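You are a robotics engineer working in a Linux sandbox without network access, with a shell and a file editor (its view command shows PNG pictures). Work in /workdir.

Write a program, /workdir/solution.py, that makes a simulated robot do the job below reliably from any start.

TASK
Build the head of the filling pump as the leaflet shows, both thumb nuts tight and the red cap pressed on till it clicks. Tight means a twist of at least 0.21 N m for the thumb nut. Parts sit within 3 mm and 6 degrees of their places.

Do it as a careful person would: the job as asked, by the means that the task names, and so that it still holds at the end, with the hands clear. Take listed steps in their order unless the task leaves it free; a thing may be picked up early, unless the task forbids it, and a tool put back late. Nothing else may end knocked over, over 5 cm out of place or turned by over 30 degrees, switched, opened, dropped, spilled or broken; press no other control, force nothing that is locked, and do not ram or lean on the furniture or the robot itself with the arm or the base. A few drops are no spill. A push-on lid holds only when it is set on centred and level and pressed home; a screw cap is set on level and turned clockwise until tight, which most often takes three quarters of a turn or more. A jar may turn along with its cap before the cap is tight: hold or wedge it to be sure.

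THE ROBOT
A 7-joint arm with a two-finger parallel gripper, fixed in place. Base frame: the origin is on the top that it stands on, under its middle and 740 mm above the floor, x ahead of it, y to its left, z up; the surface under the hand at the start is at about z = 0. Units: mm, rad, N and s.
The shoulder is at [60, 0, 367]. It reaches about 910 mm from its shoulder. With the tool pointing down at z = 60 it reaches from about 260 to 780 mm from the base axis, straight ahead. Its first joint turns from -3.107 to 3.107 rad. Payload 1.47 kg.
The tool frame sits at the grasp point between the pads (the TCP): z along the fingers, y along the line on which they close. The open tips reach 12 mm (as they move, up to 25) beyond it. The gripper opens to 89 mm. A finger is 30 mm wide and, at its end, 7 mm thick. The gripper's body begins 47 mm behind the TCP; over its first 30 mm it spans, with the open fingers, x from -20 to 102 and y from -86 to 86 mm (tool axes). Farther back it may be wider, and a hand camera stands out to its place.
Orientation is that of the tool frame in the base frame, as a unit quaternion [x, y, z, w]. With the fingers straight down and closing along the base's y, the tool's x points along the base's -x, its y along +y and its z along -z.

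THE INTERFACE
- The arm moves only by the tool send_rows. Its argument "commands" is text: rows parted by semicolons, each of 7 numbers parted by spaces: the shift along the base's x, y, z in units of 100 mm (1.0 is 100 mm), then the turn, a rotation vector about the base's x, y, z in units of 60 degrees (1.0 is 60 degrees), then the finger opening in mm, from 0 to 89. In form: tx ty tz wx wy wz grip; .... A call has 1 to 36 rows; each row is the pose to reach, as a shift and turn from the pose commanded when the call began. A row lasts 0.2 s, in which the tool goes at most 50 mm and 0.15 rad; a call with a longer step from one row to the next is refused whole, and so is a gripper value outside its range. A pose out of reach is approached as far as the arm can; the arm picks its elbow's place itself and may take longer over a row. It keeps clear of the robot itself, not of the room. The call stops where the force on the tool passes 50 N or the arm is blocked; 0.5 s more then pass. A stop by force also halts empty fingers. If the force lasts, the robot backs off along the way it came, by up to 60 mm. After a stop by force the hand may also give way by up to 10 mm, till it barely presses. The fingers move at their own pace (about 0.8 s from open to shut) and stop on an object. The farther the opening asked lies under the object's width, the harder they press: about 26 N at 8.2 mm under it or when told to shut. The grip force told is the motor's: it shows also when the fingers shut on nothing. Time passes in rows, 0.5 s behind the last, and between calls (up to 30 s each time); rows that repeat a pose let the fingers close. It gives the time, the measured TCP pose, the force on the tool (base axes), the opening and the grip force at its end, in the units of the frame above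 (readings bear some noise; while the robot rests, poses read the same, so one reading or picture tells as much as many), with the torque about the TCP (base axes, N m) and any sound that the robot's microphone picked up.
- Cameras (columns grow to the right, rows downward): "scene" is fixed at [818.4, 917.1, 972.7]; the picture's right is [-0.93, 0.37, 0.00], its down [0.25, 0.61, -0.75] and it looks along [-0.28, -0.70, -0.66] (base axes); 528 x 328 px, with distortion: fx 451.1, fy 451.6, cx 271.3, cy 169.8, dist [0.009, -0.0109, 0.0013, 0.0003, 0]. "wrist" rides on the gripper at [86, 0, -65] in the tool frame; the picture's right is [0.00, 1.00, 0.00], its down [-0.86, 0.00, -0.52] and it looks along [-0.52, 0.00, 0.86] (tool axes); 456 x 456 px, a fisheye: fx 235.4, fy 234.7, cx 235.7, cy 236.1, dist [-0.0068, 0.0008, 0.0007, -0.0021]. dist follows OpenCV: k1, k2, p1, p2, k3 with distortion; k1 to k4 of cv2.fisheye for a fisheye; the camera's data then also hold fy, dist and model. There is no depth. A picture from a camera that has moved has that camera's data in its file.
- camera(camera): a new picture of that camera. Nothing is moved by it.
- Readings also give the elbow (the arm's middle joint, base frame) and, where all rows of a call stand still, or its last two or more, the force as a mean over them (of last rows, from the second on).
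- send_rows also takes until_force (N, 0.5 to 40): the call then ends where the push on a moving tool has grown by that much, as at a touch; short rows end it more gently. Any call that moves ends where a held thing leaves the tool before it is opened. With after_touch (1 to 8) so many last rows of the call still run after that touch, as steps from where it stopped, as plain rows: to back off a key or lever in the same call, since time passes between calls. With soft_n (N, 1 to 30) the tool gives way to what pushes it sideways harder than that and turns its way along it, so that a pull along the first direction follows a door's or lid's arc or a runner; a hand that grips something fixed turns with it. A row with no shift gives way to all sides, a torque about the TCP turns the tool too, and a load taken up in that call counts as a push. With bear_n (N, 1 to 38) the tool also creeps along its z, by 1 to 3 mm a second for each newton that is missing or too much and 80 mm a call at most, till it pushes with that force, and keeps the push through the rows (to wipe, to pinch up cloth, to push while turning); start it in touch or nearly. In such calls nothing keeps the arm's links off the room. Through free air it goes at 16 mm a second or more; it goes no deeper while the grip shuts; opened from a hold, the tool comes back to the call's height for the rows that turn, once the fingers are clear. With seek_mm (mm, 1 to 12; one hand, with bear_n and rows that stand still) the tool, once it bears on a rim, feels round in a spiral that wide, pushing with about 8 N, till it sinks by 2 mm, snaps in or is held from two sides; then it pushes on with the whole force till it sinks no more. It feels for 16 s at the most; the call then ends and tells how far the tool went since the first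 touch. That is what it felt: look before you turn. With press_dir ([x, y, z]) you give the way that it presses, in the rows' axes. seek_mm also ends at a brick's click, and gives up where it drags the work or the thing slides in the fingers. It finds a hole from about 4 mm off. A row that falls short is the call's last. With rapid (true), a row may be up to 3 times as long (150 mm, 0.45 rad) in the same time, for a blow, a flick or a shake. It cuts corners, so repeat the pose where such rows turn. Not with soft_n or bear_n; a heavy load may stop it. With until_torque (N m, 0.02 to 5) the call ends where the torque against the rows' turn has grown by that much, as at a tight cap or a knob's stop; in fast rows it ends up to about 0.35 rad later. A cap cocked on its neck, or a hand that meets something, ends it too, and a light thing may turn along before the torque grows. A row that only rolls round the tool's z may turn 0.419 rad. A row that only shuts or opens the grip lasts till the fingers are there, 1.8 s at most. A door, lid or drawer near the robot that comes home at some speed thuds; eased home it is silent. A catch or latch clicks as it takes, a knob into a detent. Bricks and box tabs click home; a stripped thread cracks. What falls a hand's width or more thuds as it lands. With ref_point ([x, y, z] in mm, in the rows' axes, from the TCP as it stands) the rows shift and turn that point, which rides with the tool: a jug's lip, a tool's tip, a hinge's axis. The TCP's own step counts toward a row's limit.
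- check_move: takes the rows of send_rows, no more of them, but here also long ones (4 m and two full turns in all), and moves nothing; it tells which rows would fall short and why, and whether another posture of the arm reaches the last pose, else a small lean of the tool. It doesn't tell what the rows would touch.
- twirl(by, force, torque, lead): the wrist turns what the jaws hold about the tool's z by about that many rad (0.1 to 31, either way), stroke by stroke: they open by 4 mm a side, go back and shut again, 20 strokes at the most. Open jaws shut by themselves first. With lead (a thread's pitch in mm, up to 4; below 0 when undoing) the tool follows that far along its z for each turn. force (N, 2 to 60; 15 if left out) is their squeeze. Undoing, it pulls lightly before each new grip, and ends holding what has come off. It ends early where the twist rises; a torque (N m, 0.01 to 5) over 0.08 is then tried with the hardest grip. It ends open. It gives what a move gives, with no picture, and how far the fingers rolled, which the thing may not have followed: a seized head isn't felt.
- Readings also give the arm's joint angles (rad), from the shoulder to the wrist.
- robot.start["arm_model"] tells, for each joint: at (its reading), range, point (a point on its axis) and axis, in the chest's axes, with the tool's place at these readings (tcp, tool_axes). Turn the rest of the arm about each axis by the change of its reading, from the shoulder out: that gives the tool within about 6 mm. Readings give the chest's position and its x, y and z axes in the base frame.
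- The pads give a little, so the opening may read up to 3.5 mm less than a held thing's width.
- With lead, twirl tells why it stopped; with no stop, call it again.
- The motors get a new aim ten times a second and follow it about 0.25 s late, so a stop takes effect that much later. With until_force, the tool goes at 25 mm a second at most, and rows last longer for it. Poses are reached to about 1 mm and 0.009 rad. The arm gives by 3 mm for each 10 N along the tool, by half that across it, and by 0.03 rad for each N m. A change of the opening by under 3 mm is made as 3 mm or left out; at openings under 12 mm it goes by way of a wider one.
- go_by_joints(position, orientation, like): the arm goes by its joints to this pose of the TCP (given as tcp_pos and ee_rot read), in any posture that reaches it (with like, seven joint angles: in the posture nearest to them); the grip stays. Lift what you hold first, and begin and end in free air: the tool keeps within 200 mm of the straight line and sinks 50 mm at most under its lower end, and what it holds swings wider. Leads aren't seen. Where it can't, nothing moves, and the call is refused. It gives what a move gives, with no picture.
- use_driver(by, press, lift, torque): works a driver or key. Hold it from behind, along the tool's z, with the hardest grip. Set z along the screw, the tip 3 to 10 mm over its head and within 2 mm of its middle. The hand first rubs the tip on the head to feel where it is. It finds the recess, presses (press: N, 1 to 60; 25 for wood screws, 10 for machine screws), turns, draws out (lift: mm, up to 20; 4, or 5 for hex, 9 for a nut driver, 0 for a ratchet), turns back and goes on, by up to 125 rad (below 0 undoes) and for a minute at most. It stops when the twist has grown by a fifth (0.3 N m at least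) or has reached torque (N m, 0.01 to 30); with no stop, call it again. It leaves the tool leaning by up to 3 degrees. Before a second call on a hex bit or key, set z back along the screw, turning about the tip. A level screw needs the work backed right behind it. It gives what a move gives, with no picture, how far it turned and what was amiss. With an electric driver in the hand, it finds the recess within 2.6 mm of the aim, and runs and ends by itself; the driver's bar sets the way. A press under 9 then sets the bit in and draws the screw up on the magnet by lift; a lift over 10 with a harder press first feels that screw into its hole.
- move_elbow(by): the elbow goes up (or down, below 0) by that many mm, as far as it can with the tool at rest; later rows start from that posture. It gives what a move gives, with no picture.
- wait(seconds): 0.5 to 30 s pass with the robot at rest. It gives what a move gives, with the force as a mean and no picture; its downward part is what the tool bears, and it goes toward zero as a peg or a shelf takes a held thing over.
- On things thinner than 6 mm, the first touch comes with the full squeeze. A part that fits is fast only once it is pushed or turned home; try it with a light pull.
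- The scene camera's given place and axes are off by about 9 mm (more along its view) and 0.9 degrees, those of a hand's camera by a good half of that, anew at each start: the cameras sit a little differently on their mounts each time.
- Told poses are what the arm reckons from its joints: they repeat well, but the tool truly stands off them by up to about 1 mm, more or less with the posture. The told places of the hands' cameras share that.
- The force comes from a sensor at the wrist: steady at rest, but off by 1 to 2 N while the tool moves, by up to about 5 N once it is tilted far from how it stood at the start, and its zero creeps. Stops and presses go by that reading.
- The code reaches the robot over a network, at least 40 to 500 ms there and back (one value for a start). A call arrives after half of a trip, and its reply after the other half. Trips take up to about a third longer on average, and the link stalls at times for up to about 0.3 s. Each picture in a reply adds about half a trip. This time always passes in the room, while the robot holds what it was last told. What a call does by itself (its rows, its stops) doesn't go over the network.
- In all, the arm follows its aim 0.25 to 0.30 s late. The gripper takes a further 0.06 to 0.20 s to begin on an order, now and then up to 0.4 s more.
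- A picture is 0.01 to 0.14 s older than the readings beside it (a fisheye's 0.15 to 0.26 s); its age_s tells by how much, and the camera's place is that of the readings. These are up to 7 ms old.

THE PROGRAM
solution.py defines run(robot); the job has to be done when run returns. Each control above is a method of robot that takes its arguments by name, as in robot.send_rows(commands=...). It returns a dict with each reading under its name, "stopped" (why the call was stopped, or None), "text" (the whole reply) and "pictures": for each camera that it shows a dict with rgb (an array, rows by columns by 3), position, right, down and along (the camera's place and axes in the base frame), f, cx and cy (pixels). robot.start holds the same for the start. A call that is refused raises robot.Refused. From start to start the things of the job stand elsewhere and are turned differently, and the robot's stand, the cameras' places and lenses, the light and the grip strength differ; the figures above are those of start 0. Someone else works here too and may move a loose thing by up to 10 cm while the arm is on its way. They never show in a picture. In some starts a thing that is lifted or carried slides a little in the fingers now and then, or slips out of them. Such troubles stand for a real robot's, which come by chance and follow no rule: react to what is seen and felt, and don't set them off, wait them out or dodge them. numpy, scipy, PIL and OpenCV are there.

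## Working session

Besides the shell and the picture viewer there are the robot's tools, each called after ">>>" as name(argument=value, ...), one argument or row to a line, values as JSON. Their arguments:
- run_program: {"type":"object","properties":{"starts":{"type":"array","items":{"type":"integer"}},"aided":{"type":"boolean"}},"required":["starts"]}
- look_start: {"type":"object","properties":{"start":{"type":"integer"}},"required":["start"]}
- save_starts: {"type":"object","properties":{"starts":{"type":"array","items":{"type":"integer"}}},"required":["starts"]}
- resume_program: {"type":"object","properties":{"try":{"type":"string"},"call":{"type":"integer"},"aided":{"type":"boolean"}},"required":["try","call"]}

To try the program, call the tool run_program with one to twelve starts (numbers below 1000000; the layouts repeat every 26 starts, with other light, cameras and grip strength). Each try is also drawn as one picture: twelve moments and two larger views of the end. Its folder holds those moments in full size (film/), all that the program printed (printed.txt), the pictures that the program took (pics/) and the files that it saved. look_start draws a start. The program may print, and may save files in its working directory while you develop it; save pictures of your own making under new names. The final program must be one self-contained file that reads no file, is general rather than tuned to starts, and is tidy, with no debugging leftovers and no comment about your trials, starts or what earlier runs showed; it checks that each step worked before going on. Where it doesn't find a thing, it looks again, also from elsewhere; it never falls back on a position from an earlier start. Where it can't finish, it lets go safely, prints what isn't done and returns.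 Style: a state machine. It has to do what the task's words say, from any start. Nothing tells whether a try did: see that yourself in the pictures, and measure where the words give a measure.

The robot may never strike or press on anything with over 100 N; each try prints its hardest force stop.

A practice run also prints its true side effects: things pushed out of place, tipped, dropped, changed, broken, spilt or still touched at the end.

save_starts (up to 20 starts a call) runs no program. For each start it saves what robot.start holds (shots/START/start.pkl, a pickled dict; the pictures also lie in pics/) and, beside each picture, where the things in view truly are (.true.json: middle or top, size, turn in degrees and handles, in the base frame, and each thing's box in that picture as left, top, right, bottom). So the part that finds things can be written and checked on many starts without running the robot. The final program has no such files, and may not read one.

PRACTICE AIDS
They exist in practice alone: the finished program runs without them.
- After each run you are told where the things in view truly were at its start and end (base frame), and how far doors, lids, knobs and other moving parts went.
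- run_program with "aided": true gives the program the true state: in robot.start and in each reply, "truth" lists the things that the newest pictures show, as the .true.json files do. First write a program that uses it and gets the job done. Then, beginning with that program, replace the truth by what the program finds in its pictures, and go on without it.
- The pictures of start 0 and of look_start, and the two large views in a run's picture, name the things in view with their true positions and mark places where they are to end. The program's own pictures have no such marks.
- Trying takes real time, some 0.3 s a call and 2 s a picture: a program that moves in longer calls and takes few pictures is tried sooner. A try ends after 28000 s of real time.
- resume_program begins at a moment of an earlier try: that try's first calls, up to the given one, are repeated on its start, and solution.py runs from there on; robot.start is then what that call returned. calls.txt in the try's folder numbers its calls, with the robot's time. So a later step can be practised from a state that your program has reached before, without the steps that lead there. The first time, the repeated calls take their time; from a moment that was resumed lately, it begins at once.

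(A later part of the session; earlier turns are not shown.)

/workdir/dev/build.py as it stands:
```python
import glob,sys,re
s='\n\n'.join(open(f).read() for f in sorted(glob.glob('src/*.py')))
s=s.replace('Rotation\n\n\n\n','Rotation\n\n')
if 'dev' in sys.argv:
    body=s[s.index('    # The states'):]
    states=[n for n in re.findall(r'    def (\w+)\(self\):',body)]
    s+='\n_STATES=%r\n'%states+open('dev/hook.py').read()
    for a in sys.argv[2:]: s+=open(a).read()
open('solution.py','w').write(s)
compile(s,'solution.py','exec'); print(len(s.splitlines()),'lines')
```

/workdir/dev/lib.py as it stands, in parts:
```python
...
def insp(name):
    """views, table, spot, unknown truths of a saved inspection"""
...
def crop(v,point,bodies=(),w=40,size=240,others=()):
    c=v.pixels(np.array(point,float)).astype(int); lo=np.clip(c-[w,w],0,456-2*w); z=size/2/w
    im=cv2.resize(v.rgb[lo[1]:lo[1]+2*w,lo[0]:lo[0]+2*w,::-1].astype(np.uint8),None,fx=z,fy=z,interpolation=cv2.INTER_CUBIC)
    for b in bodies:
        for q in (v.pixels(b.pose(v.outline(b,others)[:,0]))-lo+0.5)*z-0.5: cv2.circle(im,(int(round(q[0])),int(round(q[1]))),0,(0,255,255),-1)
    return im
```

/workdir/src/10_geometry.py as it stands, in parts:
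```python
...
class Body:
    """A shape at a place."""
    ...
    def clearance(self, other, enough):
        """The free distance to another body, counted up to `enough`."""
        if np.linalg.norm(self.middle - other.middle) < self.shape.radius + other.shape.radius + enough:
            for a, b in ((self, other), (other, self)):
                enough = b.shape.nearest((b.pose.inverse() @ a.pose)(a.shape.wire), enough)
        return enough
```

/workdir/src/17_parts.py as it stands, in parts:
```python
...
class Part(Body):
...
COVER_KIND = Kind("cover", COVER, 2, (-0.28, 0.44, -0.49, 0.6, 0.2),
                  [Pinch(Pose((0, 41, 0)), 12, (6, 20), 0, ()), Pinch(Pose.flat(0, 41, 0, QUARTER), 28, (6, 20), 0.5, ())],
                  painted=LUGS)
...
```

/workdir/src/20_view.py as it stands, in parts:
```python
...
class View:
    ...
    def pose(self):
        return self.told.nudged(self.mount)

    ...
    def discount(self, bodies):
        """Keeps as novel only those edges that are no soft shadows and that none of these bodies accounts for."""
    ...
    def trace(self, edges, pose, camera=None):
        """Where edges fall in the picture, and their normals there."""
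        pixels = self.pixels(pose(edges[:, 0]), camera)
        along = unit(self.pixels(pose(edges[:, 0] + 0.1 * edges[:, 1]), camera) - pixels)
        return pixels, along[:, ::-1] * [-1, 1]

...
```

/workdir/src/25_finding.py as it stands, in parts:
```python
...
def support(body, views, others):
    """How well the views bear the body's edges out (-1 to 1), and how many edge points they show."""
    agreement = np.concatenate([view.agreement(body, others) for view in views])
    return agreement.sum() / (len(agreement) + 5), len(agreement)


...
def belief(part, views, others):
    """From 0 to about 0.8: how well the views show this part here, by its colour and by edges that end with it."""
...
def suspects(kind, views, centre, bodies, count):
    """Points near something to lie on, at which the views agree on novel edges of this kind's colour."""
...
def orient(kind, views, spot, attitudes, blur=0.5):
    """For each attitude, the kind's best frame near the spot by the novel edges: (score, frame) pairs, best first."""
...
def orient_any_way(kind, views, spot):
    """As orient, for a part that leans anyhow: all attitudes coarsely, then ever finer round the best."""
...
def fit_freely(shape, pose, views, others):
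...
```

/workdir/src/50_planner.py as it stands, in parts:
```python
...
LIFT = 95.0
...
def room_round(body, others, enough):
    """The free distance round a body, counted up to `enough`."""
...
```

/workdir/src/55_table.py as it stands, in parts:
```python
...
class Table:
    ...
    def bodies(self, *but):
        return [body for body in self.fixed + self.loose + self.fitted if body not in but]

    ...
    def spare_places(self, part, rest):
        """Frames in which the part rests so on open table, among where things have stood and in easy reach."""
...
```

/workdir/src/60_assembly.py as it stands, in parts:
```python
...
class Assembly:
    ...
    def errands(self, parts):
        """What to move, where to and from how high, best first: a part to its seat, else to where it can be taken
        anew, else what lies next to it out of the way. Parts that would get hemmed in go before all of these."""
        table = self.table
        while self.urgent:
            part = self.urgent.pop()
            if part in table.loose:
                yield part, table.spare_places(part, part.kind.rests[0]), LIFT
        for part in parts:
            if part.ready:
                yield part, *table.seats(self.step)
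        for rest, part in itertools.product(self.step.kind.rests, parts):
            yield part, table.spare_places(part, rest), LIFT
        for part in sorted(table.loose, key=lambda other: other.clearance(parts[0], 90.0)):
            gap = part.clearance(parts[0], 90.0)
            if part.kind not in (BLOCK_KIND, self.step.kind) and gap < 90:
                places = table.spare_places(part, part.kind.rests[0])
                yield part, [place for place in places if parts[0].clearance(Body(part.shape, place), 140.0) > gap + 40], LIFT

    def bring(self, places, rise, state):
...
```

```bash
cd /workdir; python - <<'E'
def sub(f,a,b,n=1):
    s=open(f).read(); assert s.count(a)==n,(f,a,s.count(a))
    open(f,'w').write(s.replace(a,b))
sub('src/60_assembly.py','''                places = table.spare_places(part, part.kind.rests[0])
                yield part, [place for place in places if parts[0].clearance(Body(part.shape, place), 140.0) > gap + 40], LIFT
''','''                yield part, [place for place in table.spare_places(part, part.kind.rests[0])
                             if parts[0].clearance(Body(part.shape, place), 140.0) > gap + 40], LIFT
''')
import glob
for f in sorted(glob.glob('runs/0[1-3]*/trace.txt')):
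    if int(f[5:8])<16: continue
    T=open(f).read().splitlines()
    for i,l in enumerate(T):
        if 'hold curved track' in l and i+1<len(T) and '== park' in T[i+1]:
            print(f[5:-10],l[11:120])
E
grep -h "hold curved track" runs/034*/trace.txt | cut -c10-130 | head -40
```

```text
017_start109  hold curved track d [0.27 -0.29 0.18] [0.1 0.0 0.5] s 0.71 ('true-est', '[2.0 -0.3 -1.3]', 'tilt', 1)
018_start121  hold curved track d [1.24 -1.65 0.28] [-0.4 -0.0 -2.2] s 0.73 ('true-est', '[0.4 1.8 -0.5]', 'tilt', 0)
024_start145  hold curved track d [0.24 0.17 0.02] [0.2 -0.3 -0.2] s 0.18 ('true-est', '[1.4 10.8 0.9]', 'tilt', 90)
025_start145  hold curved track d [-0.67 0.08 -0.23] [0.4 -0.9 -0.5] s 0.54 ('true-est', '[-1.4 11.4 1.8]', 'tilt', 90)
025_start145  hold curved track d [-0.39 -0.32 -0.00] [0.1 -0.3 -0.1] s 0.53 ('true-est', '[-0.8 11.3 2.7]', 'tilt', 90)
025_start145  hold curved track d [-0.24 -0.03 -0.12] [0.1 -0.2 -0.1] s 0.53 ('true-est', '[-0.6 11.3 2.8]', 'tilt', 90)
025_start145  hold curved track d [-0.12 0.02 -0.08] [0.0 -0.1 -0.0] s 0.53 ('true-est', '[-0.5 11.3 2.9]', 'tilt', 90)
025_start145  hold curved track d [-0.07 -0.00 -0.03] [0.0 -0.1 -0.0] s 0.53 ('true-est', '[-0.4 11.3 3.0]', 'tilt', 90)
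025_start145  hold curved track d [-0.11 0.04 -0.12] [0.0 -0.1 -0.0] s 0.53 ('true-est', '[-0.3 11.3 3.1]', 'tilt', 90)
025_start145  hold curved track d [-0.04 -0.00 -0.06] [0.0 -0.0 -0.0] s 0.53 ('true-est', '[-0.3 11.3 3.1]', 'tilt', 90)
026_start145  hold curved track d [-3.83 10.64 4.40] [0.1 -0.3 -0.1] s 0.41 ('true-est', '[1.2 2.1 -1.4]', 'tilt', 90)
026_start145  hold curved track d [0.19 0.09 -0.17] [-0.0 0.1 0.0] s 0.42 ('true-est', '[1.2 1.7 -0.4]', 'tilt', 90)
027_start161  hold curved track d [-0.64 -0.01 -0.73] [-0.3 -0.6 0.2] s 0.25 ('true-est', '[-3.9 -12.1 7.9]', 'tilt', 90)
029_start171  hold curved track d [0.09 0.50 -0.26] [0.0 -0.0 0.1] s 0.78 ('true-est', '[1.2 -0.5 -0.3]', 'tilt', 90)
029_start171  hold curved track d [-0.55 -0.43 0.08] [0.2 0.5 0.1] s 0.21 ('true-est', '[-0.5 -3.1 -0.5]', 'tilt', 91)
031_start183  hold curved track d [0.45 0.26 0.57] [-0.1 0.3 0.1] s 0.34 ('true-est', '[-2.8 12.8 -0.2]', 'tilt', 82)
034_start188  hold curved track d [-0.44 -5.22 2.09] [-0.8 1.7 -0.7] s 0.39 ('true-est', '[0.2 -0.6 -3.7]', 'tilt', 90)
034_start192  hold curved track d [-0.15 0.82 0.04] [-0.0 -0.0 0.2] s 0.77 ('true-est', '[1.2 -1.2 -0.3]', 'tilt', 90)
034_start192  hold curved track d [-0.05 0.19 -0.01] [0.0 -0.1 0.0] s 0.14 ('true-est', '[-1.4 3.3 -0.4]', 'tilt', 89)
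034_start192  hold curved track d [-0.23 1.00 -0.08] [0.0 0.0 -0.9] s 0.77 ('true-est', '[-0.2 -1.0 0.6]', 'tilt', 0)
034_start192  hold curved track d [0.04 1.35 -0.01] [-0.0 0.0 -1.7] s 0.77 ('true-est', '[-0.4 -0.7 -0.5]', 'tilt', 0)
034_start192  hold curved track d [-0.91 1.47 -0.06] [0.0 -0.0 -0.9] s 0.82 ('true-est', '[-0.0 -1.1 0.2]', 'tilt', 0)
034_start192  hold curved track d [0.21 0.18 0.09] [0.0 -0.0 0.5] s 0.80 ('true-est', '[0.2 -0.7 0.3]', 'tilt', 0)
034_start192  hold curved track d [-0.95 0.60 0.13] [-0.0 -0.0 -1.3] s 0.80 ('true-est', '[0.1 -0.6 -0.2]', 'tilt', 0)
034_start192  hold curved track d [-0.59 0.82 -0.34] [-0.0 -0.0 -1.0] s 0.79 ('true-est', '[0.3 -0.7 0.2]', 'tilt', 0)
034_start192  hold curved track d [-0.22 0.26 0.17] [0.0 0.0 -0.2] s 0.79 ('true-est', '[0.3 -1.5 -0.4]', 'tilt', 0)
034_start192  hold curved track d [-0.44 1.48 -0.19] [0.0 0.0 -0.8] s 0.81 ('true-est', '[0.5 -0.8 -0.0]', 'tilt', 0)
034_start192  hold curved track d [-0.10 0.51 -0.05] [0.0 0.0 -0.4] s 0.81 ('true-est', '[0.1 -0.9 0.1]', 'tilt', 0)
034_start192  hold curved track d [-1.35 0.33 0.36] [0.0 0.0 -0.8] s 0.77 ('true-est', '[-0.3 -1.2 0.5]', 'tilt', 0)
034_start192  hold curved track d [-1.37 0.83 0.20] [-0.0 -0.0 -1.5] s 0.80 ('true-est', '[0.2 -0.9 0.4]', 'tilt', 0)
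034_start192  hold curved track d [-0.05 0.97 0.18] [0.0 0.0 -0.5] s 0.78 ('true-est', '[-0.4 -0.9 -0.7]', 'tilt', 0)
034_start192  hold curved track d [-0.50 2.10 -0.23] [-0.0 0.0 -2.3] s 0.82 ('true-est', '[0.3 -0.8 0.2]', 'tilt', 0)
034_start197  hold curved track d [1.47 1.45 -0.38] [0.9 -0.0 2.4] s 0.68 ('true-est', '[0.1 -0.9 -1.4]', 'tilt', 0)
   hold curved track d [0.69 -1.18 0.43] [-0.1 -0.0 -0.5] s 0.68 ('true-est', '[0.6 0.4 -0.6]', 'tilt', 0)
   hold curved track d [-0.44 -5.22 2.09] [-0.8 1.7 -0.7] s 0.39 ('true-est', '[0.2 -0.6 -3.7]', 'tilt', 90)
   hold curved track d [-0.84 0.02 0.46] [-0.0 0.0 -1.4] s 0.76 ('true-est', '[1.0 0.8 -1.3]', 'tilt', 180)
   hold curved track d [-0.36 1.58 0.04] [0.0 -0.0 -0.1] s 0.68 ('true-est', '[1.3 -0.5 -0.7]', 'tilt', 180)
   hold curved track d [1.15 -0.34 -0.01] [0.0 -0.0 -0.7] s 0.80 ('true-est', '[-0.7 0.4 -0.2]', 'tilt', 0)
   hold curved track d [-0.77 -0.36 -0.27] [0.0 -0.0 -0.0] s 0.75 ('true-est', '[0.7 0.9 -0.6]', 'tilt', 0)
   hold curved track d [0.54 1.76 -0.03] [0.1 -0.0 0.8] s 0.74 ('true-est', '[0.8 -1.2 0.3]', 'tilt', 0)
   hold curved track d [-0.12 0.04 0.24] [0.0 -0.0 0.0] s 0.68 ('true-est', '[0.5 -1.4 0.1]', 'tilt', 0)
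   hold curved track d [-0.09 0.92 -0.17] [0.0 0.0 0.6] s 0.80 ('true-est', '[0.4 -0.5 -0.2]', 'tilt', 0)
   hold curved track d [0.04 -0.14 -0.06] [-0.0 -0.0 -0.1] s 0.74 ('true-est', '[1.1 -1.2 0.3]', 'tilt', 0)
   hold curved track d [-0.59 1.83 0.02] [-0.1 -0.0 -0.7] s 0.71 ('true-est', '[1.4 -1.0 -0.7]', 'tilt', 0)
   hold curved track d [-0.15 0.82 0.04] [-0.0 -0.0 0.2] s 0.77 ('true-est', '[1.2 -1.2 -0.3]', 'tilt', 90)
   hold curved track d [-0.05 0.19 -0.01] [0.0 -0.1 0.0] s 0.14 ('true-est', '[-1.4 3.3 -0.4]', 'tilt', 89)
   hold curved track d [-0.23 1.00 -0.08] [0.0 0.0 -0.9] s 0.77 ('true-est', '[-0.2 -1.0 0.6]', 'tilt', 0)
   hold curved track d [0.04 1.35 -0.01] [-0.0 0.0 -1.7] s 0.77 ('true-est', '[-0.4 -0.7 -0.5]', 'tilt', 0)
   hold curved track d [-0.91 1.47 -0.06] [0.0 -0.0 -0.9] s 0.82 ('true-est', '[-0.0 -1.1 0.2]', 'tilt', 0)
   hold curved track d [0.21 0.18 0.09] [0.0 -0.0 0.5] s 0.80 ('true-est', '[0.2 -0.7 0.3]', 'tilt', 0)
   hold curved track d [-0.95 0.60 0.13] [-0.0 -0.0 -1.3] s 0.80 ('true-est', '[0.1 -0.6 -0.2]', 'tilt', 0)
   hold curved track d [-0.59 0.82 -0.34] [-0.0 -0.0 -1.0] s 0.79 ('true-est', '[0.3 -0.7 0.2]', 'tilt', 0)
   hold curved track d [-0.22 0.26 0.17] [0.0 0.0 -0.2] s 0.79 ('true-est', '[0.3 -1.5 -0.4]', 'tilt', 0)
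   hold curved track d [-0.44 1.48 -0.19] [0.0 0.0 -0.8] s 0.81 ('true-est', '[0.5 -0.8 -0.0]', 'tilt', 0)
   hold curved track d [-0.10 0.51 -0.05] [0.0 0.0 -0.4] s 0.81 ('true-est', '[0.1 -0.9 0.1]', 'tilt', 0)
   hold curved track d [-1.35 0.33 0.36] [0.0 0.0 -0.8] s 0.77 ('true-est', '[-0.3 -1.2 0.5]', 'tilt', 0)
   hold curved track d [-1.37 0.83 0.20] [-0.0 -0.0 -1.5] s 0.80 ('true-est', '[0.2 -0.9 0.4]', 'tilt', 0)
   hold curved track d [-0.05 0.97 0.18] [0.0 0.0 -0.5] s 0.78 ('true-est', '[-0.4 -0.9 -0.7]', 'tilt', 0)
   hold curved track d [-0.50 2.10 -0.23] [-0.0 0.0 -2.3] s 0.82 ('true-est', '[0.3 -0.8 0.2]', 'tilt', 0)
   hold curved track d [0.16 0.99 -0.40] [-0.0 -0.0 -0.8] s 0.80 ('true-est', '[0.4 -0.5 0.3]', 'tilt', 0)
   hold curved track d [-0.80 0.28 0.19] [-0.0 0.0 0.1] s 0.73 ('true-est', '[0.3 -1.8 -0.4]', 'tilt', 0)
   hold curved track d [0.28 0.79 -0.10] [0.1 0.0 0.6] s 0.71 ('true-est', '[1.1 -0.7 0.0]', 'tilt', 0)
   hold curved track d [-0.37 -1.07 -0.19] [0.0 0.0 0.0] s 0.69 ('true-est', '[1.2 -0.5 -0.7]', 'tilt', 1)
   hold curved track d [0.12 1.19 -0.12] [-0.0 -0.0 0.0] s 0.80 ('true-est', '[-0.2 -1.1 0.7]', 'tilt', 0)
   hold curved track d [0.19 0.03 -0.31] [-0.0 0.0 -0.1] s 0.71 ('true-est', '[0.0 -1.1 0.3]', 'tilt', 0)
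   hold curved track d [0.44 -0.62 -0.18] [-0.0 -0.0 -0.1] s 0.76 ('true-est', '[0.4 0.3 -0.2]', 'tilt', 0)
   hold curved track d [0.02 0.05 -0.05] [0.0 0.0 0.1] s 0.69 ('true-est', '[0.1 0.7 0.0]', 'tilt', 0)
   hold curved track d [1.47 1.45 -0.38] [0.9 -0.0 2.4] s 0.68 ('true-est', '[0.1 -0.9 -1.4]', 'tilt', 0)
   hold curved track d [-0.06 0.78 7.17] [-0.0 -0.0 0.3] s 0.76 ('true-est', '[-0.7 0.0 -1.0]', 'tilt', 1)
   hold curved track d [-0.37 -0.01 -0.50] [-0.0 0.0 0.2] s 0.75 ('true-est', '[-0.2 -0.7 -0.6]', 'tilt', 0)
   hold curved track d [0.75 -0.43 -0.31] [-0.2 -0.0 -1.3] s 0.71 ('true-est', '[0.1 -0.4 -0.2]', 'tilt', 0)
   hold curved track d [0.16 0.32 -0.04] [-0.0 -0.0 -0.1] s 0.65 ('true-est', '[-0.1 -0.5 0.0]', 'tilt', 0)
```

```bash
cd /workdir; cat dev/t51.py | head -20; cat > dev/t126.py <<'E'
exec(open('dev/t51.py').read().split("if __name__")[0])
V,a,spot,T=insp(sys.argv[1]); t=a.table; B=t.bodies(); print(spot,T)
for v in V: v.discount(B)
k=COVER_KIND
sp=[spot,*suspects(k,V,spot,B,4)]; print(np.array(sp))
found=[pair for s in sp for pair in orient(k,V,s,k.attitudes)]; sc,lk=max(found,key=lambda p:p[0]); print(sc,lk(k.shape.middle))
for s in (lk(k.shape.middle),np.array(T[-1]['centre'])):
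    F=orient_any_way(k,V,s)
    for sc,p in F[:3]:
        fr=Part(k,fit_freely(k.shape,p,V,B))
        print(round(sc,1),p(k.shape.middle),np.degrees(p.lean),'->',fr.middle,np.degrees(fr.pose.lean),'belief %.2f room %.1f'%(belief(fr,V,B),room_round(fr,B,5.)),support(fr,V,B))
cv2.imwrite('v/a.png',np.hstack([crop(v,fr.middle,[fr],160,360) for v in V]))
E
OMP_NUM_THREADS=1 timeout 500 python dev/t126.py 183_083
```

```text
# refine all hypotheses -> dev/hyp/*.fit
exec(open('dev/lib.py').read())
def off(p,T):
    lean=np.degrees(p.pose.lean); rev=len(p.kind.alike)>len(p.kind.spins)
    o=[(np.linalg.norm(p.middle-t['centre']),min(abs(lean-t['tilt']),abs(180-lean-t['tilt']) if rev else 999)) for t in T if TK[t['name']] is p.kind]
    return min(o,default=(999,99))
if __name__=='__main__':
  for n in sys.argv[1:]:
    V,a,spot,T=insp(n); t=a.table; B=t.bodies(); t0=time.time()
    for v in V: v.discount(B)
    out=[]
    for k,i,j,sc,p in pickle.load(open(f'dev/hyp/{n}.pkl','rb')):
        if sc<1.0: continue
        for w,(b,q) in enumerate(refit(Part(KN[k],Pose(*p)),V,B)):
            ne=sum(len(v.outline(q,B)) for v in V)
            out.append(dict(k=k,i=i,j=j,sc=sc,w=w,b=b,p=(q.pose.p,q.pose.R),off=off(q,T),room=min(room_round(q,t.bodies(t.holder(q)),9.0),lowest(q)),far=np.linalg.norm((q.middle-spot)[:2]),n=ne,sup=support(q,V,B)[0]))
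    pickle.dump(out,open(f'dev/hyp/{n}.fit','wb')); print(n,len(out),'%.1f'%(time.time()-t0),flush=True)
[ 392.93 -108.44  157.64] [{'name': 'pump cover', 'centre': [384.0, -101.0, 154.0], 'size': [168.0, 120.0, 20.0], 'yaw': 44.0, 'tilt': 45, 'foot_top_z': [104.0, 203.0]}]
[[ 392.93 -108.44  157.64]
 [ 392.93 -118.44  174.  ]
 [ 392.93 -113.44   90.  ]
 [ 552.93 -203.44   13.  ]
 [ 482.93 -258.44   20.  ]]
-1.756698068647934 [ 445.97 -280.61   69.12]
4.2 [ 505.1  -273.22  118.11] 41.625989647322726 -> [ 505.41 -271.8   119.56] 39.46671007376706 belief -0.00 room -1.4 (np.float64(0.16471984403272263), 411)
4.0 [ 505.1  -265.83  120.91] 40.04900214483307 -> [ 503.73 -266.21  121.32] 39.221251842123756 belief -0.00 room -1.1 (np.float64(0.14896801995921308), 427)
3.8 [ 505.1  -236.27  129.9 ] 137.82333802407769 -> [ 505.61 -236.05  130.42] 138.91906449642602 belief -0.00 room -1.4 (np.float64(0.08669913110607355), 483)
2.0 [ 332.27 -152.73  185.12] 146.311782115508 -> [ 331.13 -153.31  186.01] 148.08363854297383 belief -0.00 room 5.0 (np.float64(0.02863198770121173), 353)
1.8 [ 324.88 -108.39  193.82] 146.30744313197306 -> [ 324.2  -107.19  192.55] 145.03694316322364 belief -0.00 room 5.0 (np.float64(-0.005609121232951658), 378)
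1.8 [ 332.27 -115.78  193.53] 147.079811156989 -> [ 333.26 -116.93  191.77] 147.44493750636065 belief -0.01 room 5.0 (np.float64(-0.007107533781641185), 406)
```

```bash
cd /workdir && cp -r src old/src_035 && python dev/build.py && python dev/lint.py; wc -l solution.py; ls runs | tail -5
```

```text
2012 lines
undefined names ['np']
undefined attrs ['start', 'COARSE', '_replace']
unused []
long []
2012 solution.py
034_start195
034_start196
034_start197
034_start198
034_start199
```

```bash
cd /workdir && cat src/60_assembly.py
```

```text
# ---------------------------------------------------------------- the job

LONGEST_SLIDE = 16.0
NUT_TORQUE = 0.3
NUT_PITCH = 1.25
CLICK_FORCE = 30.0
PATIENCE = 20
LONGEST_SEARCH = 24

# Where to try a part that does not go in: shifts along the pads and across them, and a twist.
NUDGES = [(0, 0, 0), (-1.4, 0, 0), (1.4, 0, 0), (0, 1.2, 0), (0, -1.2, 0), (-2.8, 0, 0), (2.8, 0, 0),
          (-0.7, 0, 0.03), (0.7, 0, -0.03), (-4.2, 0, 0), (4.2, 0, 0)]
TURNING_GRIP = Grip(hand_frame((0, 0, 5 + fingertip(NUT_WIDTH)), 0), NUT_WIDTH + 6, 0)
PUSHING_GRIP = Grip(hand_frame((0, 0, CAP_KIND.height + fingertip(0)), 0), 0, 0)


class Assembly:
    """The state machine: each state does one thing, checks it, and returns the next state."""

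    def __init__(self, robot):
        self.arm, self.table = Arm(robot), Table()
        self.views = [self.arm.first_view]
        self.part = self.plan = self.hold = self.goal = self.spot = None
        self.way_back, self.avoid, self.urgent = [], [], []
        self.setbacks = self.searches = 0
        self.seated = self.secured = False

    def run(self):
        state = self.survey
        while state:
            try:
                state = state()
            except Exception as trouble:
                state = None if state in (self.give_up, self.finish) else self.setback(trouble, self.recover)
        left = [step.kind.name for step in STEPS[len(self.table.fitted):]]
        print("Not done, still to be fitted: " + ", ".join(left) if left else "The pump head is built.")

    # What the states are made of

    @property
    def step(self):
        return STEPS[len(self.table.fitted)]

    @property
    def seat(self):
        return self.table.housing.pose @ self.step.seat

    def setback(self, reason, state):
        print("Setback:", reason)
        self.setbacks += 1
        return state if self.setbacks <= PATIENCE else self.give_up

    def planner(self, *without):
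        return Planner(self.arm, self.table.bodies(*without), self.avoid)

    def holding(self):
        return self.hold is not None and self.arm.gap > self.plan.grip.width - 4.5

    def travel(self, joints):
        """Goes to a posture through free air. False if the held part is lost on the way."""
        if joints is None:
            raise Stuck("out of reach")
        load = self.hold and Body(self.part.shape, self.hold)
        for stop in self.planner().route(joints, self.arm.gap, load):
            arrived = self.arm.swing(stop)
            if load and not self.holding():
                return False
            if not arrived:
                raise Stuck("the arm stopped on its way " + self.arm.stopped)
        return True

    def reach(self, stance):
        """Travels to where a stance's way begins; one that cannot be reached stays shunned."""
        self.avoid.append(stance.tool)
        kept = self.travel(stance.open_way.joints)
        self.avoid.pop()
        return kept

    def look_from(self, joints):
        self.travel(joints)
        return self.arm.look()

    def descend(self, tool, way):
        """Goes in to a tool frame along its way, gently. False if something is in it."""
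        self.way_back = []
        for last, frame in itertools.pairwise([*way.frames[::-1], Pose()]):
            self.way_back.insert(0, tool @ last)
            if not self.arm.move(tool @ frame, 5.0, until_force=6) and self.arm.tool.apart(tool)[0] > 2:
                return False
        return True

    def back_out(self):
        """Leaves by the way that is kept for it, gently round its corners."""
        while self.way_back:
            self.arm.move(self.way_back.pop(0), 10.0, **({"until_force": 10} if self.way_back else {}))

    def let_go(self, height):
        """Opens, and lifts the fingertips to this height or at least clear of the part."""
        self.hold = None
        self.arm.fingers(self.plan.grip.width + RELEASE_ROOM)
        self.way_back = [self.arm.tool.shifted(max(50, height - self.arm.tool((0, 0, 25))[2]) * UP)]
        self.back_out()

    def hemmed_in(self, part):
        """Whether a part lies so near the pump that it could not be taken once the parts before it are fitted."""
        if part.kind in (BLOCK_KIND, PIN_KIND, self.step.kind) or part.clearance(self.table.housing, 90.0) >= 90:
            return False
        step, bodies = self.table.when_needed(part)
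        return not Planner(self.arm, bodies).plan(part, *self.table.seats(step), rivals=0)

    def errands(self, parts):
        """What to move, where to and from how high, best first: a part to its seat, else to where it can be taken
        anew, else what lies next to it out of the way. Parts that would get hemmed in go before all of these."""
        table = self.table
        while self.urgent:
            part = self.urgent.pop()
            if part in table.loose:
                yield part, table.spare_places(part, part.kind.rests[0]), LIFT
        for part in parts:
            if part.ready:
                yield part, *table.seats(self.step)
        for rest, part in itertools.product(self.step.kind.rests, parts):
            yield part, table.spare_places(part, rest), LIFT
        for part in sorted(table.loose, key=lambda other: other.clearance(parts[0], 90.0)):
            gap = part.clearance(parts[0], 90.0)
            if part.kind not in (BLOCK_KIND, self.step.kind) and gap < 90:
                yield part, [place for place in table.spare_places(part, part.kind.rests[0])
                             if parts[0].clearance(Body(part.shape, place), 140.0) > gap + 40], LIFT

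    def bring(self, places, rise, state):
        """Takes the held part over the best of these places. The state to go on with; None if none will do."""
        grip = self.plan.grip
        if np.any(np.greater(self.hold.apart(grip.tool.inverse()), (2.5, 0.05))):
            grip = grip._replace(tool=self.hold.inverse())
        put = self.planner().put(grip, places, rise)
        if put:
            self.goal = put.tool @ grip.tool.inverse()
            return state if self.reach(put) else self.lose
        return None

    def check_hold(self):
        if self.part.kind is not PIN_KIND:
            self.hold = fit_in_hand(self.part.kind, self.hold, self.arm.look(), self.table.bodies())

    def aim(self, height, along=0.0, across=0.0, twist=0.0):
        """The tool's frame that has the held part this high over its goal, and nudged so."""
        closing = unit((self.goal @ self.hold.inverse()).R[:, 1] * [1, 1, 0])
        place = slid(self.goal, (0, 0, twist)).shifted(height * UP + along * np.cross(closing, UP) + across * closing)
        return place @ self.hold.inverse()

    def height(self):
        return (self.arm.tool @ self.hold).p[2] - self.goal.p[2]

    def sink(self):
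        """Pushes the held part down for as long as it gives, slowly where it is to meet something."""
        rim, rest = self.step.rim, self.step.rest
        for depth, pace, force in ((max(rim - 4, rest + 2), 1.2, 6), (rest + 3, 2.5, 6), (rest - 4, 1.0, 4)):
            before = np.inf
            while self.holding() and depth + 0.8 < self.height() < before - 0.25:
                before = self.height()
                self.arm.shift((depth - before) * UP, pace, until_force=force, soft_n=2)
                if self.arm.stopped and self.height() < rest + 1.2:
                    return
            if self.height() > depth + 1.5:
                return

    def captive(self):
        """Whether the held part, eased off what it stands on, is held from two sides."""
        self.arm.shift(2.5 * UP, 1.5)
        middle, held = self.arm.tool, True
        for side in SIDES:
            self.arm.move(middle.shifted(3 * side * middle.R[:, 1]), 0.6, until_force=4)
            held &= bool(self.arm.stopped)
            self.arm.move(middle, 1.5)
        self.arm.shift(-6 * UP, 1.0, until_force=6, soft_n=2)
        return held

    def is_home(self):
        """Whether the held part has come to rest in its seat, even if it has slid in the fingers meanwhile."""
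        if self.height() > self.step.rest + 2:
            if self.part.kind is PIN_KIND:
                return self.height() < LONGEST_SLIDE and self.captive()
            self.check_hold()
        return self.height() < self.step.rest + 2

    def height_in_seat(self, expected):
        """How high the step's part is seen over its seat, by as many looks as that takes. None if it is not."""
        kind, others, views = self.step.kind, self.table.bodies(), [self.arm.look()]
        starts = [self.seat.shifted(height * UP) for height in (expected, *np.arange(0, self.step.rim + 4, 3.0))]
        while True:
            (score, pose), *fits = [fit_closely(kind, start, views, others) for start in starts]
            best, best_pose = max(fits, key=lambda fit: fit[0])
            if score > kind.least_support * (0.5 if len(views) == 3 else 1) and score > best - 0.08:
                return pose.p[2] - self.seat.p[2]
            if len(views) == 3:
                return best_pose.p[2] - self.seat.p[2] if best > kind.least_support else None
            spot = starts[0](kind.shape.middle)
            views.append(self.look_from(self.planner().vantage(spot, 200, [view.pose.p for view in views])))

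    def arm_at(self, tool):
        return best_posture(tool, self.arm.limits)[0]

    def stand_over(self, grip, height):
        """Brings the empty hand, by this grip, to the step's part at this height over its seat."""
        places = [self.seat.shifted(height * UP) @ spin for spin in self.step.kind.spins]
        stance = self.planner().put(grip, places, 50)
        if not stance:
            raise Stuck(f"no way to the {self.step.kind.name} in its seat")
        self.arm.fingers(grip.width and grip.width + 6)
        self.reach(stance)
        if not self.descend(stance.tool, stance.open_way):
            self.avoid.append(stance.tool)
            raise Stuck(f"the hand did not get to the {self.step.kind.name} in its seat")
        self.arm.trim(stance.tool)

    # The states

    def survey(self):
        side = -1 if bearing(self.arm.tool.p) > 0 else 1
        for angles, tilt in (([-80, -40, 0, 40, 80], -0.3), ([60, 20, -20, -60], -0.1)):
            self.views += [self.look_from(self.arm_at(ring_frame(side * a, tilt=tilt))) for a in np.radians(angles)]
            self.table.housing = find_housing(self.views, (300, 0), 560, 4.0)
            if self.table.housing:
                return self.measure
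        print("The pump is nowhere to be seen.")
        return self.give_up

    def measure(self):
        table, housing = self.table, self.table.housing
        table.fixed = [*ROBOT, housing]
        near = [self.look_from(self.arm_at(hand_frame(housing.pose.p + z * UP, bearing(housing.pose.p) + heading)))
                for heading, z in zip(spread(0, 2 * np.pi, 4), (225, 255, 225, 255))]
        clarity, pose, mount = calibrate(housing.pose.p, near, self.views)
        if clarity < 0.45:
            return self.setback("the pump is not clearly seen", self.survey)
        housing.pose, self.arm.mount[:] = pose, mount
        self.views += near
        table.fixed += filter(None, [Body(BACKDROP, pose), find_leaflet(self.views, housing)])
        self.urgent += filter(self.hemmed_in, table.take_stock(table.sight_upright(self.views), self.views))
        return self.choose

    def choose(self):
        table = self.table
        if len(table.fitted) == len(STEPS):
            return self.finish
        self.spot = table.next_spot()
        if self.spot is not None and self.searches < LONGEST_SEARCH:
            return self.inspect
        parts = table.of_kind(self.step.kind)
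        if not parts:
            state, self.searches = self.choose if table.bar == FOUND else self.give_up, 0
            table.relent()
            return self.setback(f"the {self.step.kind.name} is nowhere to be seen", state)
        for part in parts:
            if self.step.rest and part.resembles(Part(part.kind, self.seat.shifted(self.step.rest * UP)), 4, 0.15):
                table.take(part)
                self.part, self.seated, self.secured = part, True, False
                return self.verify
        parts.sort(key=lambda part: (part.middle[2] < DECK, -room_round(part, table.bodies(part, table.holder(part)), 60.0)))
        for part, places, rise in self.errands(parts):
            self.plan = places and self.planner(part).plan(part, places, rise)
            if self.plan:
                self.part, part.pose = part, self.plan.pick.tool @ self.plan.grip.tool.inverse()
                return self.approach
        self.part = parts[0]
        self.plan = not self.avoid and lowest(self.part) < 3 and self.planner(self.part).drag(self.part)
        if not self.avoid and not self.plan:
            table.doubt(self.part)
        self.avoid.clear()
        return self.setback(f"no way to take the {self.step.kind.name}", self.drag if self.plan else self.choose)

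    def inspect(self):
        views, self.searches = [], self.searches + 1
        self.arm.fingers(89)
        for distance in (270, 220, 180, 170):
            with contextlib.suppress(Stuck):
                views.append(self.look_from(self.planner().vantage(self.spot, distance, [view.pose.p for view in views])))
        if views:
            self.table.review(views, self.spot)
            sightings, spots = self.table.sight_around(views, self.spot), [self.spot, *self.table.inspected]
            self.urgent += filter(self.hemmed_in, self.table.take_stock(sightings, views, spots))
        return self.choose

    def drag(self):
        part, pick = self.part, self.plan.pick
        self.arm.fingers(pick.opening)
        self.reach(pick)
        if self.descend(pick.tool, pick.open_way) and not self.arm.shift(-7 * UP, 1.0, until_force=4):
            self.arm.shift(-2 * UP, 1.0)
            start, end = self.arm.tool, self.arm.tool @ pick.loaded_way.frames[0]
            self.arm.move(end, 4.0, until_force=20)
            self.way_back = [self.arm.tool.shifted(LIFT * UP)]
            self.table.suspect(part.kind, part.middle + self.arm.tool.p - start.p)
        self.back_out()
        self.table.doubt(part)
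        return self.choose

    def approach(self):
        part, pick, planned = self.part, self.plan.pick, self.part.pose
        self.arm.fingers(pick.opening)
        self.reach(pick)
        steady = self.table.review([self.arm.look()], part.middle)
        distance, angle = part.pose.apart(planned)
        if not steady or distance > 3 or angle > 0.06:
            return self.setback("things are not where they were", self.choose)
        if self.descend(part.pose @ self.plan.grip.tool, pick.open_way):
            return self.grasp
        touched = bool(self.arm.stopped)
        self.back_out()
        self.avoid.append(pick.tool)
        if touched:
            self.table.doubt(part)
        return self.setback(f"the hand did not get to the {part.kind.name}", self.choose)

    def grasp(self):
        part, grip = self.part, self.plan.grip
        if not self.table.follow(part, [self.arm.look()], part.middle, strictness=0.6):
            self.back_out()
            return self.setback(f"the {part.kind.name} has gone", self.choose)
        self.arm.trim(part.pose @ grip.tool)
        self.arm.fingers(grip.width - 10)
        if not -4 < self.arm.gap - grip.width < 2.5:
            self.arm.fingers(self.plan.pick.opening)
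            self.back_out()
            self.table.doubt(part)
            return self.setback(f"the fingers missed the {part.kind.name}", self.choose)
        self.table.take(part)
        self.hold = self.arm.tool.inverse() @ part.pose
        self.secured = False
        self.way_back = [self.arm.tool @ frame for frame in self.plan.pick.loaded_way.frames]
        self.back_out()
        return self.carry

    def carry(self):
        if not self.holding():
            return self.lose
        self.check_hold()
        due = self.part.kind is self.step.kind and self.part.ready
        return due and self.bring(*self.table.seats(self.step), self.insert) or self.park

    def insert(self):
        step, self.way_back = self.step, [self.arm.tool]
        self.arm.move(self.aim(step.rim + 14), 5.0, until_force=6)
        if not self.holding():
            return self.lose
        self.check_hold()
        above = step.rim + 3
        for nudge in NUDGES:
            if self.arm.move(self.aim(above, *nudge), 2.0, until_force=6):
                self.arm.trim(self.aim(above, *nudge))
            self.sink()
            self.seated = self.holding() and self.is_home()
            if not self.holding():
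                return self.lose
            if self.seated:
                return self.press if step.kind is CAP_KIND else self.release
            above = max(step.rim, self.height()) + 3
            self.arm.shift((above - self.height()) * UP, 3.0)
        self.avoid.append(self.aim(0))
        self.back_out()
        return self.setback(f"the {step.kind.name} does not go in", self.park)

    def press(self):
        self.arm.shift((-self.height() - 12) * UP, 1.2, until_force=CLICK_FORCE)
        self.secured = bool(self.arm.heard)
        return self.release

    def release(self):
        self.let_go(ARRIVAL)
        return self.verify

    def verify(self):
        step = self.step
        height = self.height_in_seat(0 if self.secured else step.rest)
        if self.secured and (height is None or height > step.rest + 3):
            height = 0
        if height is None or height > step.rest + 3:
            self.seated = False
            self.table.suspect(step.kind, self.seat(step.kind.shape.middle) + (height or 0) * UP)
            return self.setback(f"the {step.kind.name} is not in its seat", self.choose)
        self.part.pose = self.seat.shifted(height * UP)
        if step.rest and (height > 3 or not self.secured):
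            return self.tighten if step.kind is NUT_KIND else self.push_home
        self.part.pose = self.seat
        self.table.fitted.append(self.part)
        self.seated, self.setbacks, self.searches, self.table.bar = False, 0, 0, FOUND
        self.avoid.clear()
        return self.choose

    def tighten(self):
        self.stand_over(TURNING_GRIP, self.part.pose.p[2] - self.seat.p[2])
        lowest_z = self.seat(TURNING_GRIP.tool.p)[2] - 2
        again, self.secured = self.secured, False
        for _ in range(6):
            if self.arm.tool.p[2] < lowest_z + 0.5:
                self.arm.shift(2 * UP, 2.0)
            left = float(np.clip(2 * np.pi * (self.arm.tool.p[2] - lowest_z) / NUT_PITCH, 3, 31))
            self.secured = "torque asked" in self.arm.twirl(by=left, lead=NUT_PITCH, torque=NUT_TORQUE)
            if self.secured:
                break
        self.way_back = [self.arm.tool.shifted(50 * UP)]
        self.back_out()
        return self.verify if self.secured and not again else self.setback("the nut is not yet tight and down", self.verify)

    def push_home(self):
        self.stand_over(PUSHING_GRIP, self.step.rest + 3)
        self.arm.shift((-self.step.rest - 18) * UP, 1.2, until_force=CLICK_FORCE + 5)
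        self.secured = bool(self.arm.heard or self.arm.stopped)
        self.back_out()
        return self.setback("the cap took a second push", self.verify)

    def park(self):
        for rest in self.part.kind.rests:
            state = self.bring(self.table.spare_places(self.part, rest), LIFT, self.set_down)
            if state:
                return state
        raise Stuck(f"nowhere to put the {self.part.kind.name}")

    def set_down(self):
        self.way_back = [self.arm.tool]
        self.arm.move(self.aim(LONGEST_SLIDE), 5.0, until_force=6)
        self.arm.move(self.aim(-SHORT_DROP - 3), 1.0, until_force=4)
        if not self.holding():
            return self.lose
        self.let_go(LIFT)
        self.table.suspect(self.part.kind, self.goal(self.part.shape.middle))
        return self.setback(f"the {self.part.kind.name} had to be set aside", self.choose)

    def lose(self):
        spot = (self.arm.tool @ self.hold)(self.part.shape.middle)
        self.let_go(ARRIVAL)
        self.seated = False
        self.table.suspect(self.part.kind, spot)
        return self.setback(f"the {self.part.kind.name} slipped out", self.choose)

    def recover(self):
        self.back_out()
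        if not self.table.occupied:
            return self.survey
        if self.hold:
            return self.carry
        return self.verify if self.seated else self.choose

    def give_up(self):
        self.back_out()
        if self.holding():
            with contextlib.suppress(Stuck):
                self.park()
            self.arm.shift((-4 - lowest(Body(self.part.shape, self.arm.tool @ self.hold))) * UP, 2.5, until_force=4)
            self.let_go(LIFT)
        return self.finish

    def finish(self):
        self.arm.shift(60 * UP, 10.0, until_force=10)
        return None


def run(robot):
    Assembly(robot).run()
```

```bash
cd /workdir && python dev/build.py dev dev/drops.py && python -c "import ast;ast.parse(open('solution.py').read())"
```

```text
2149 lines
```

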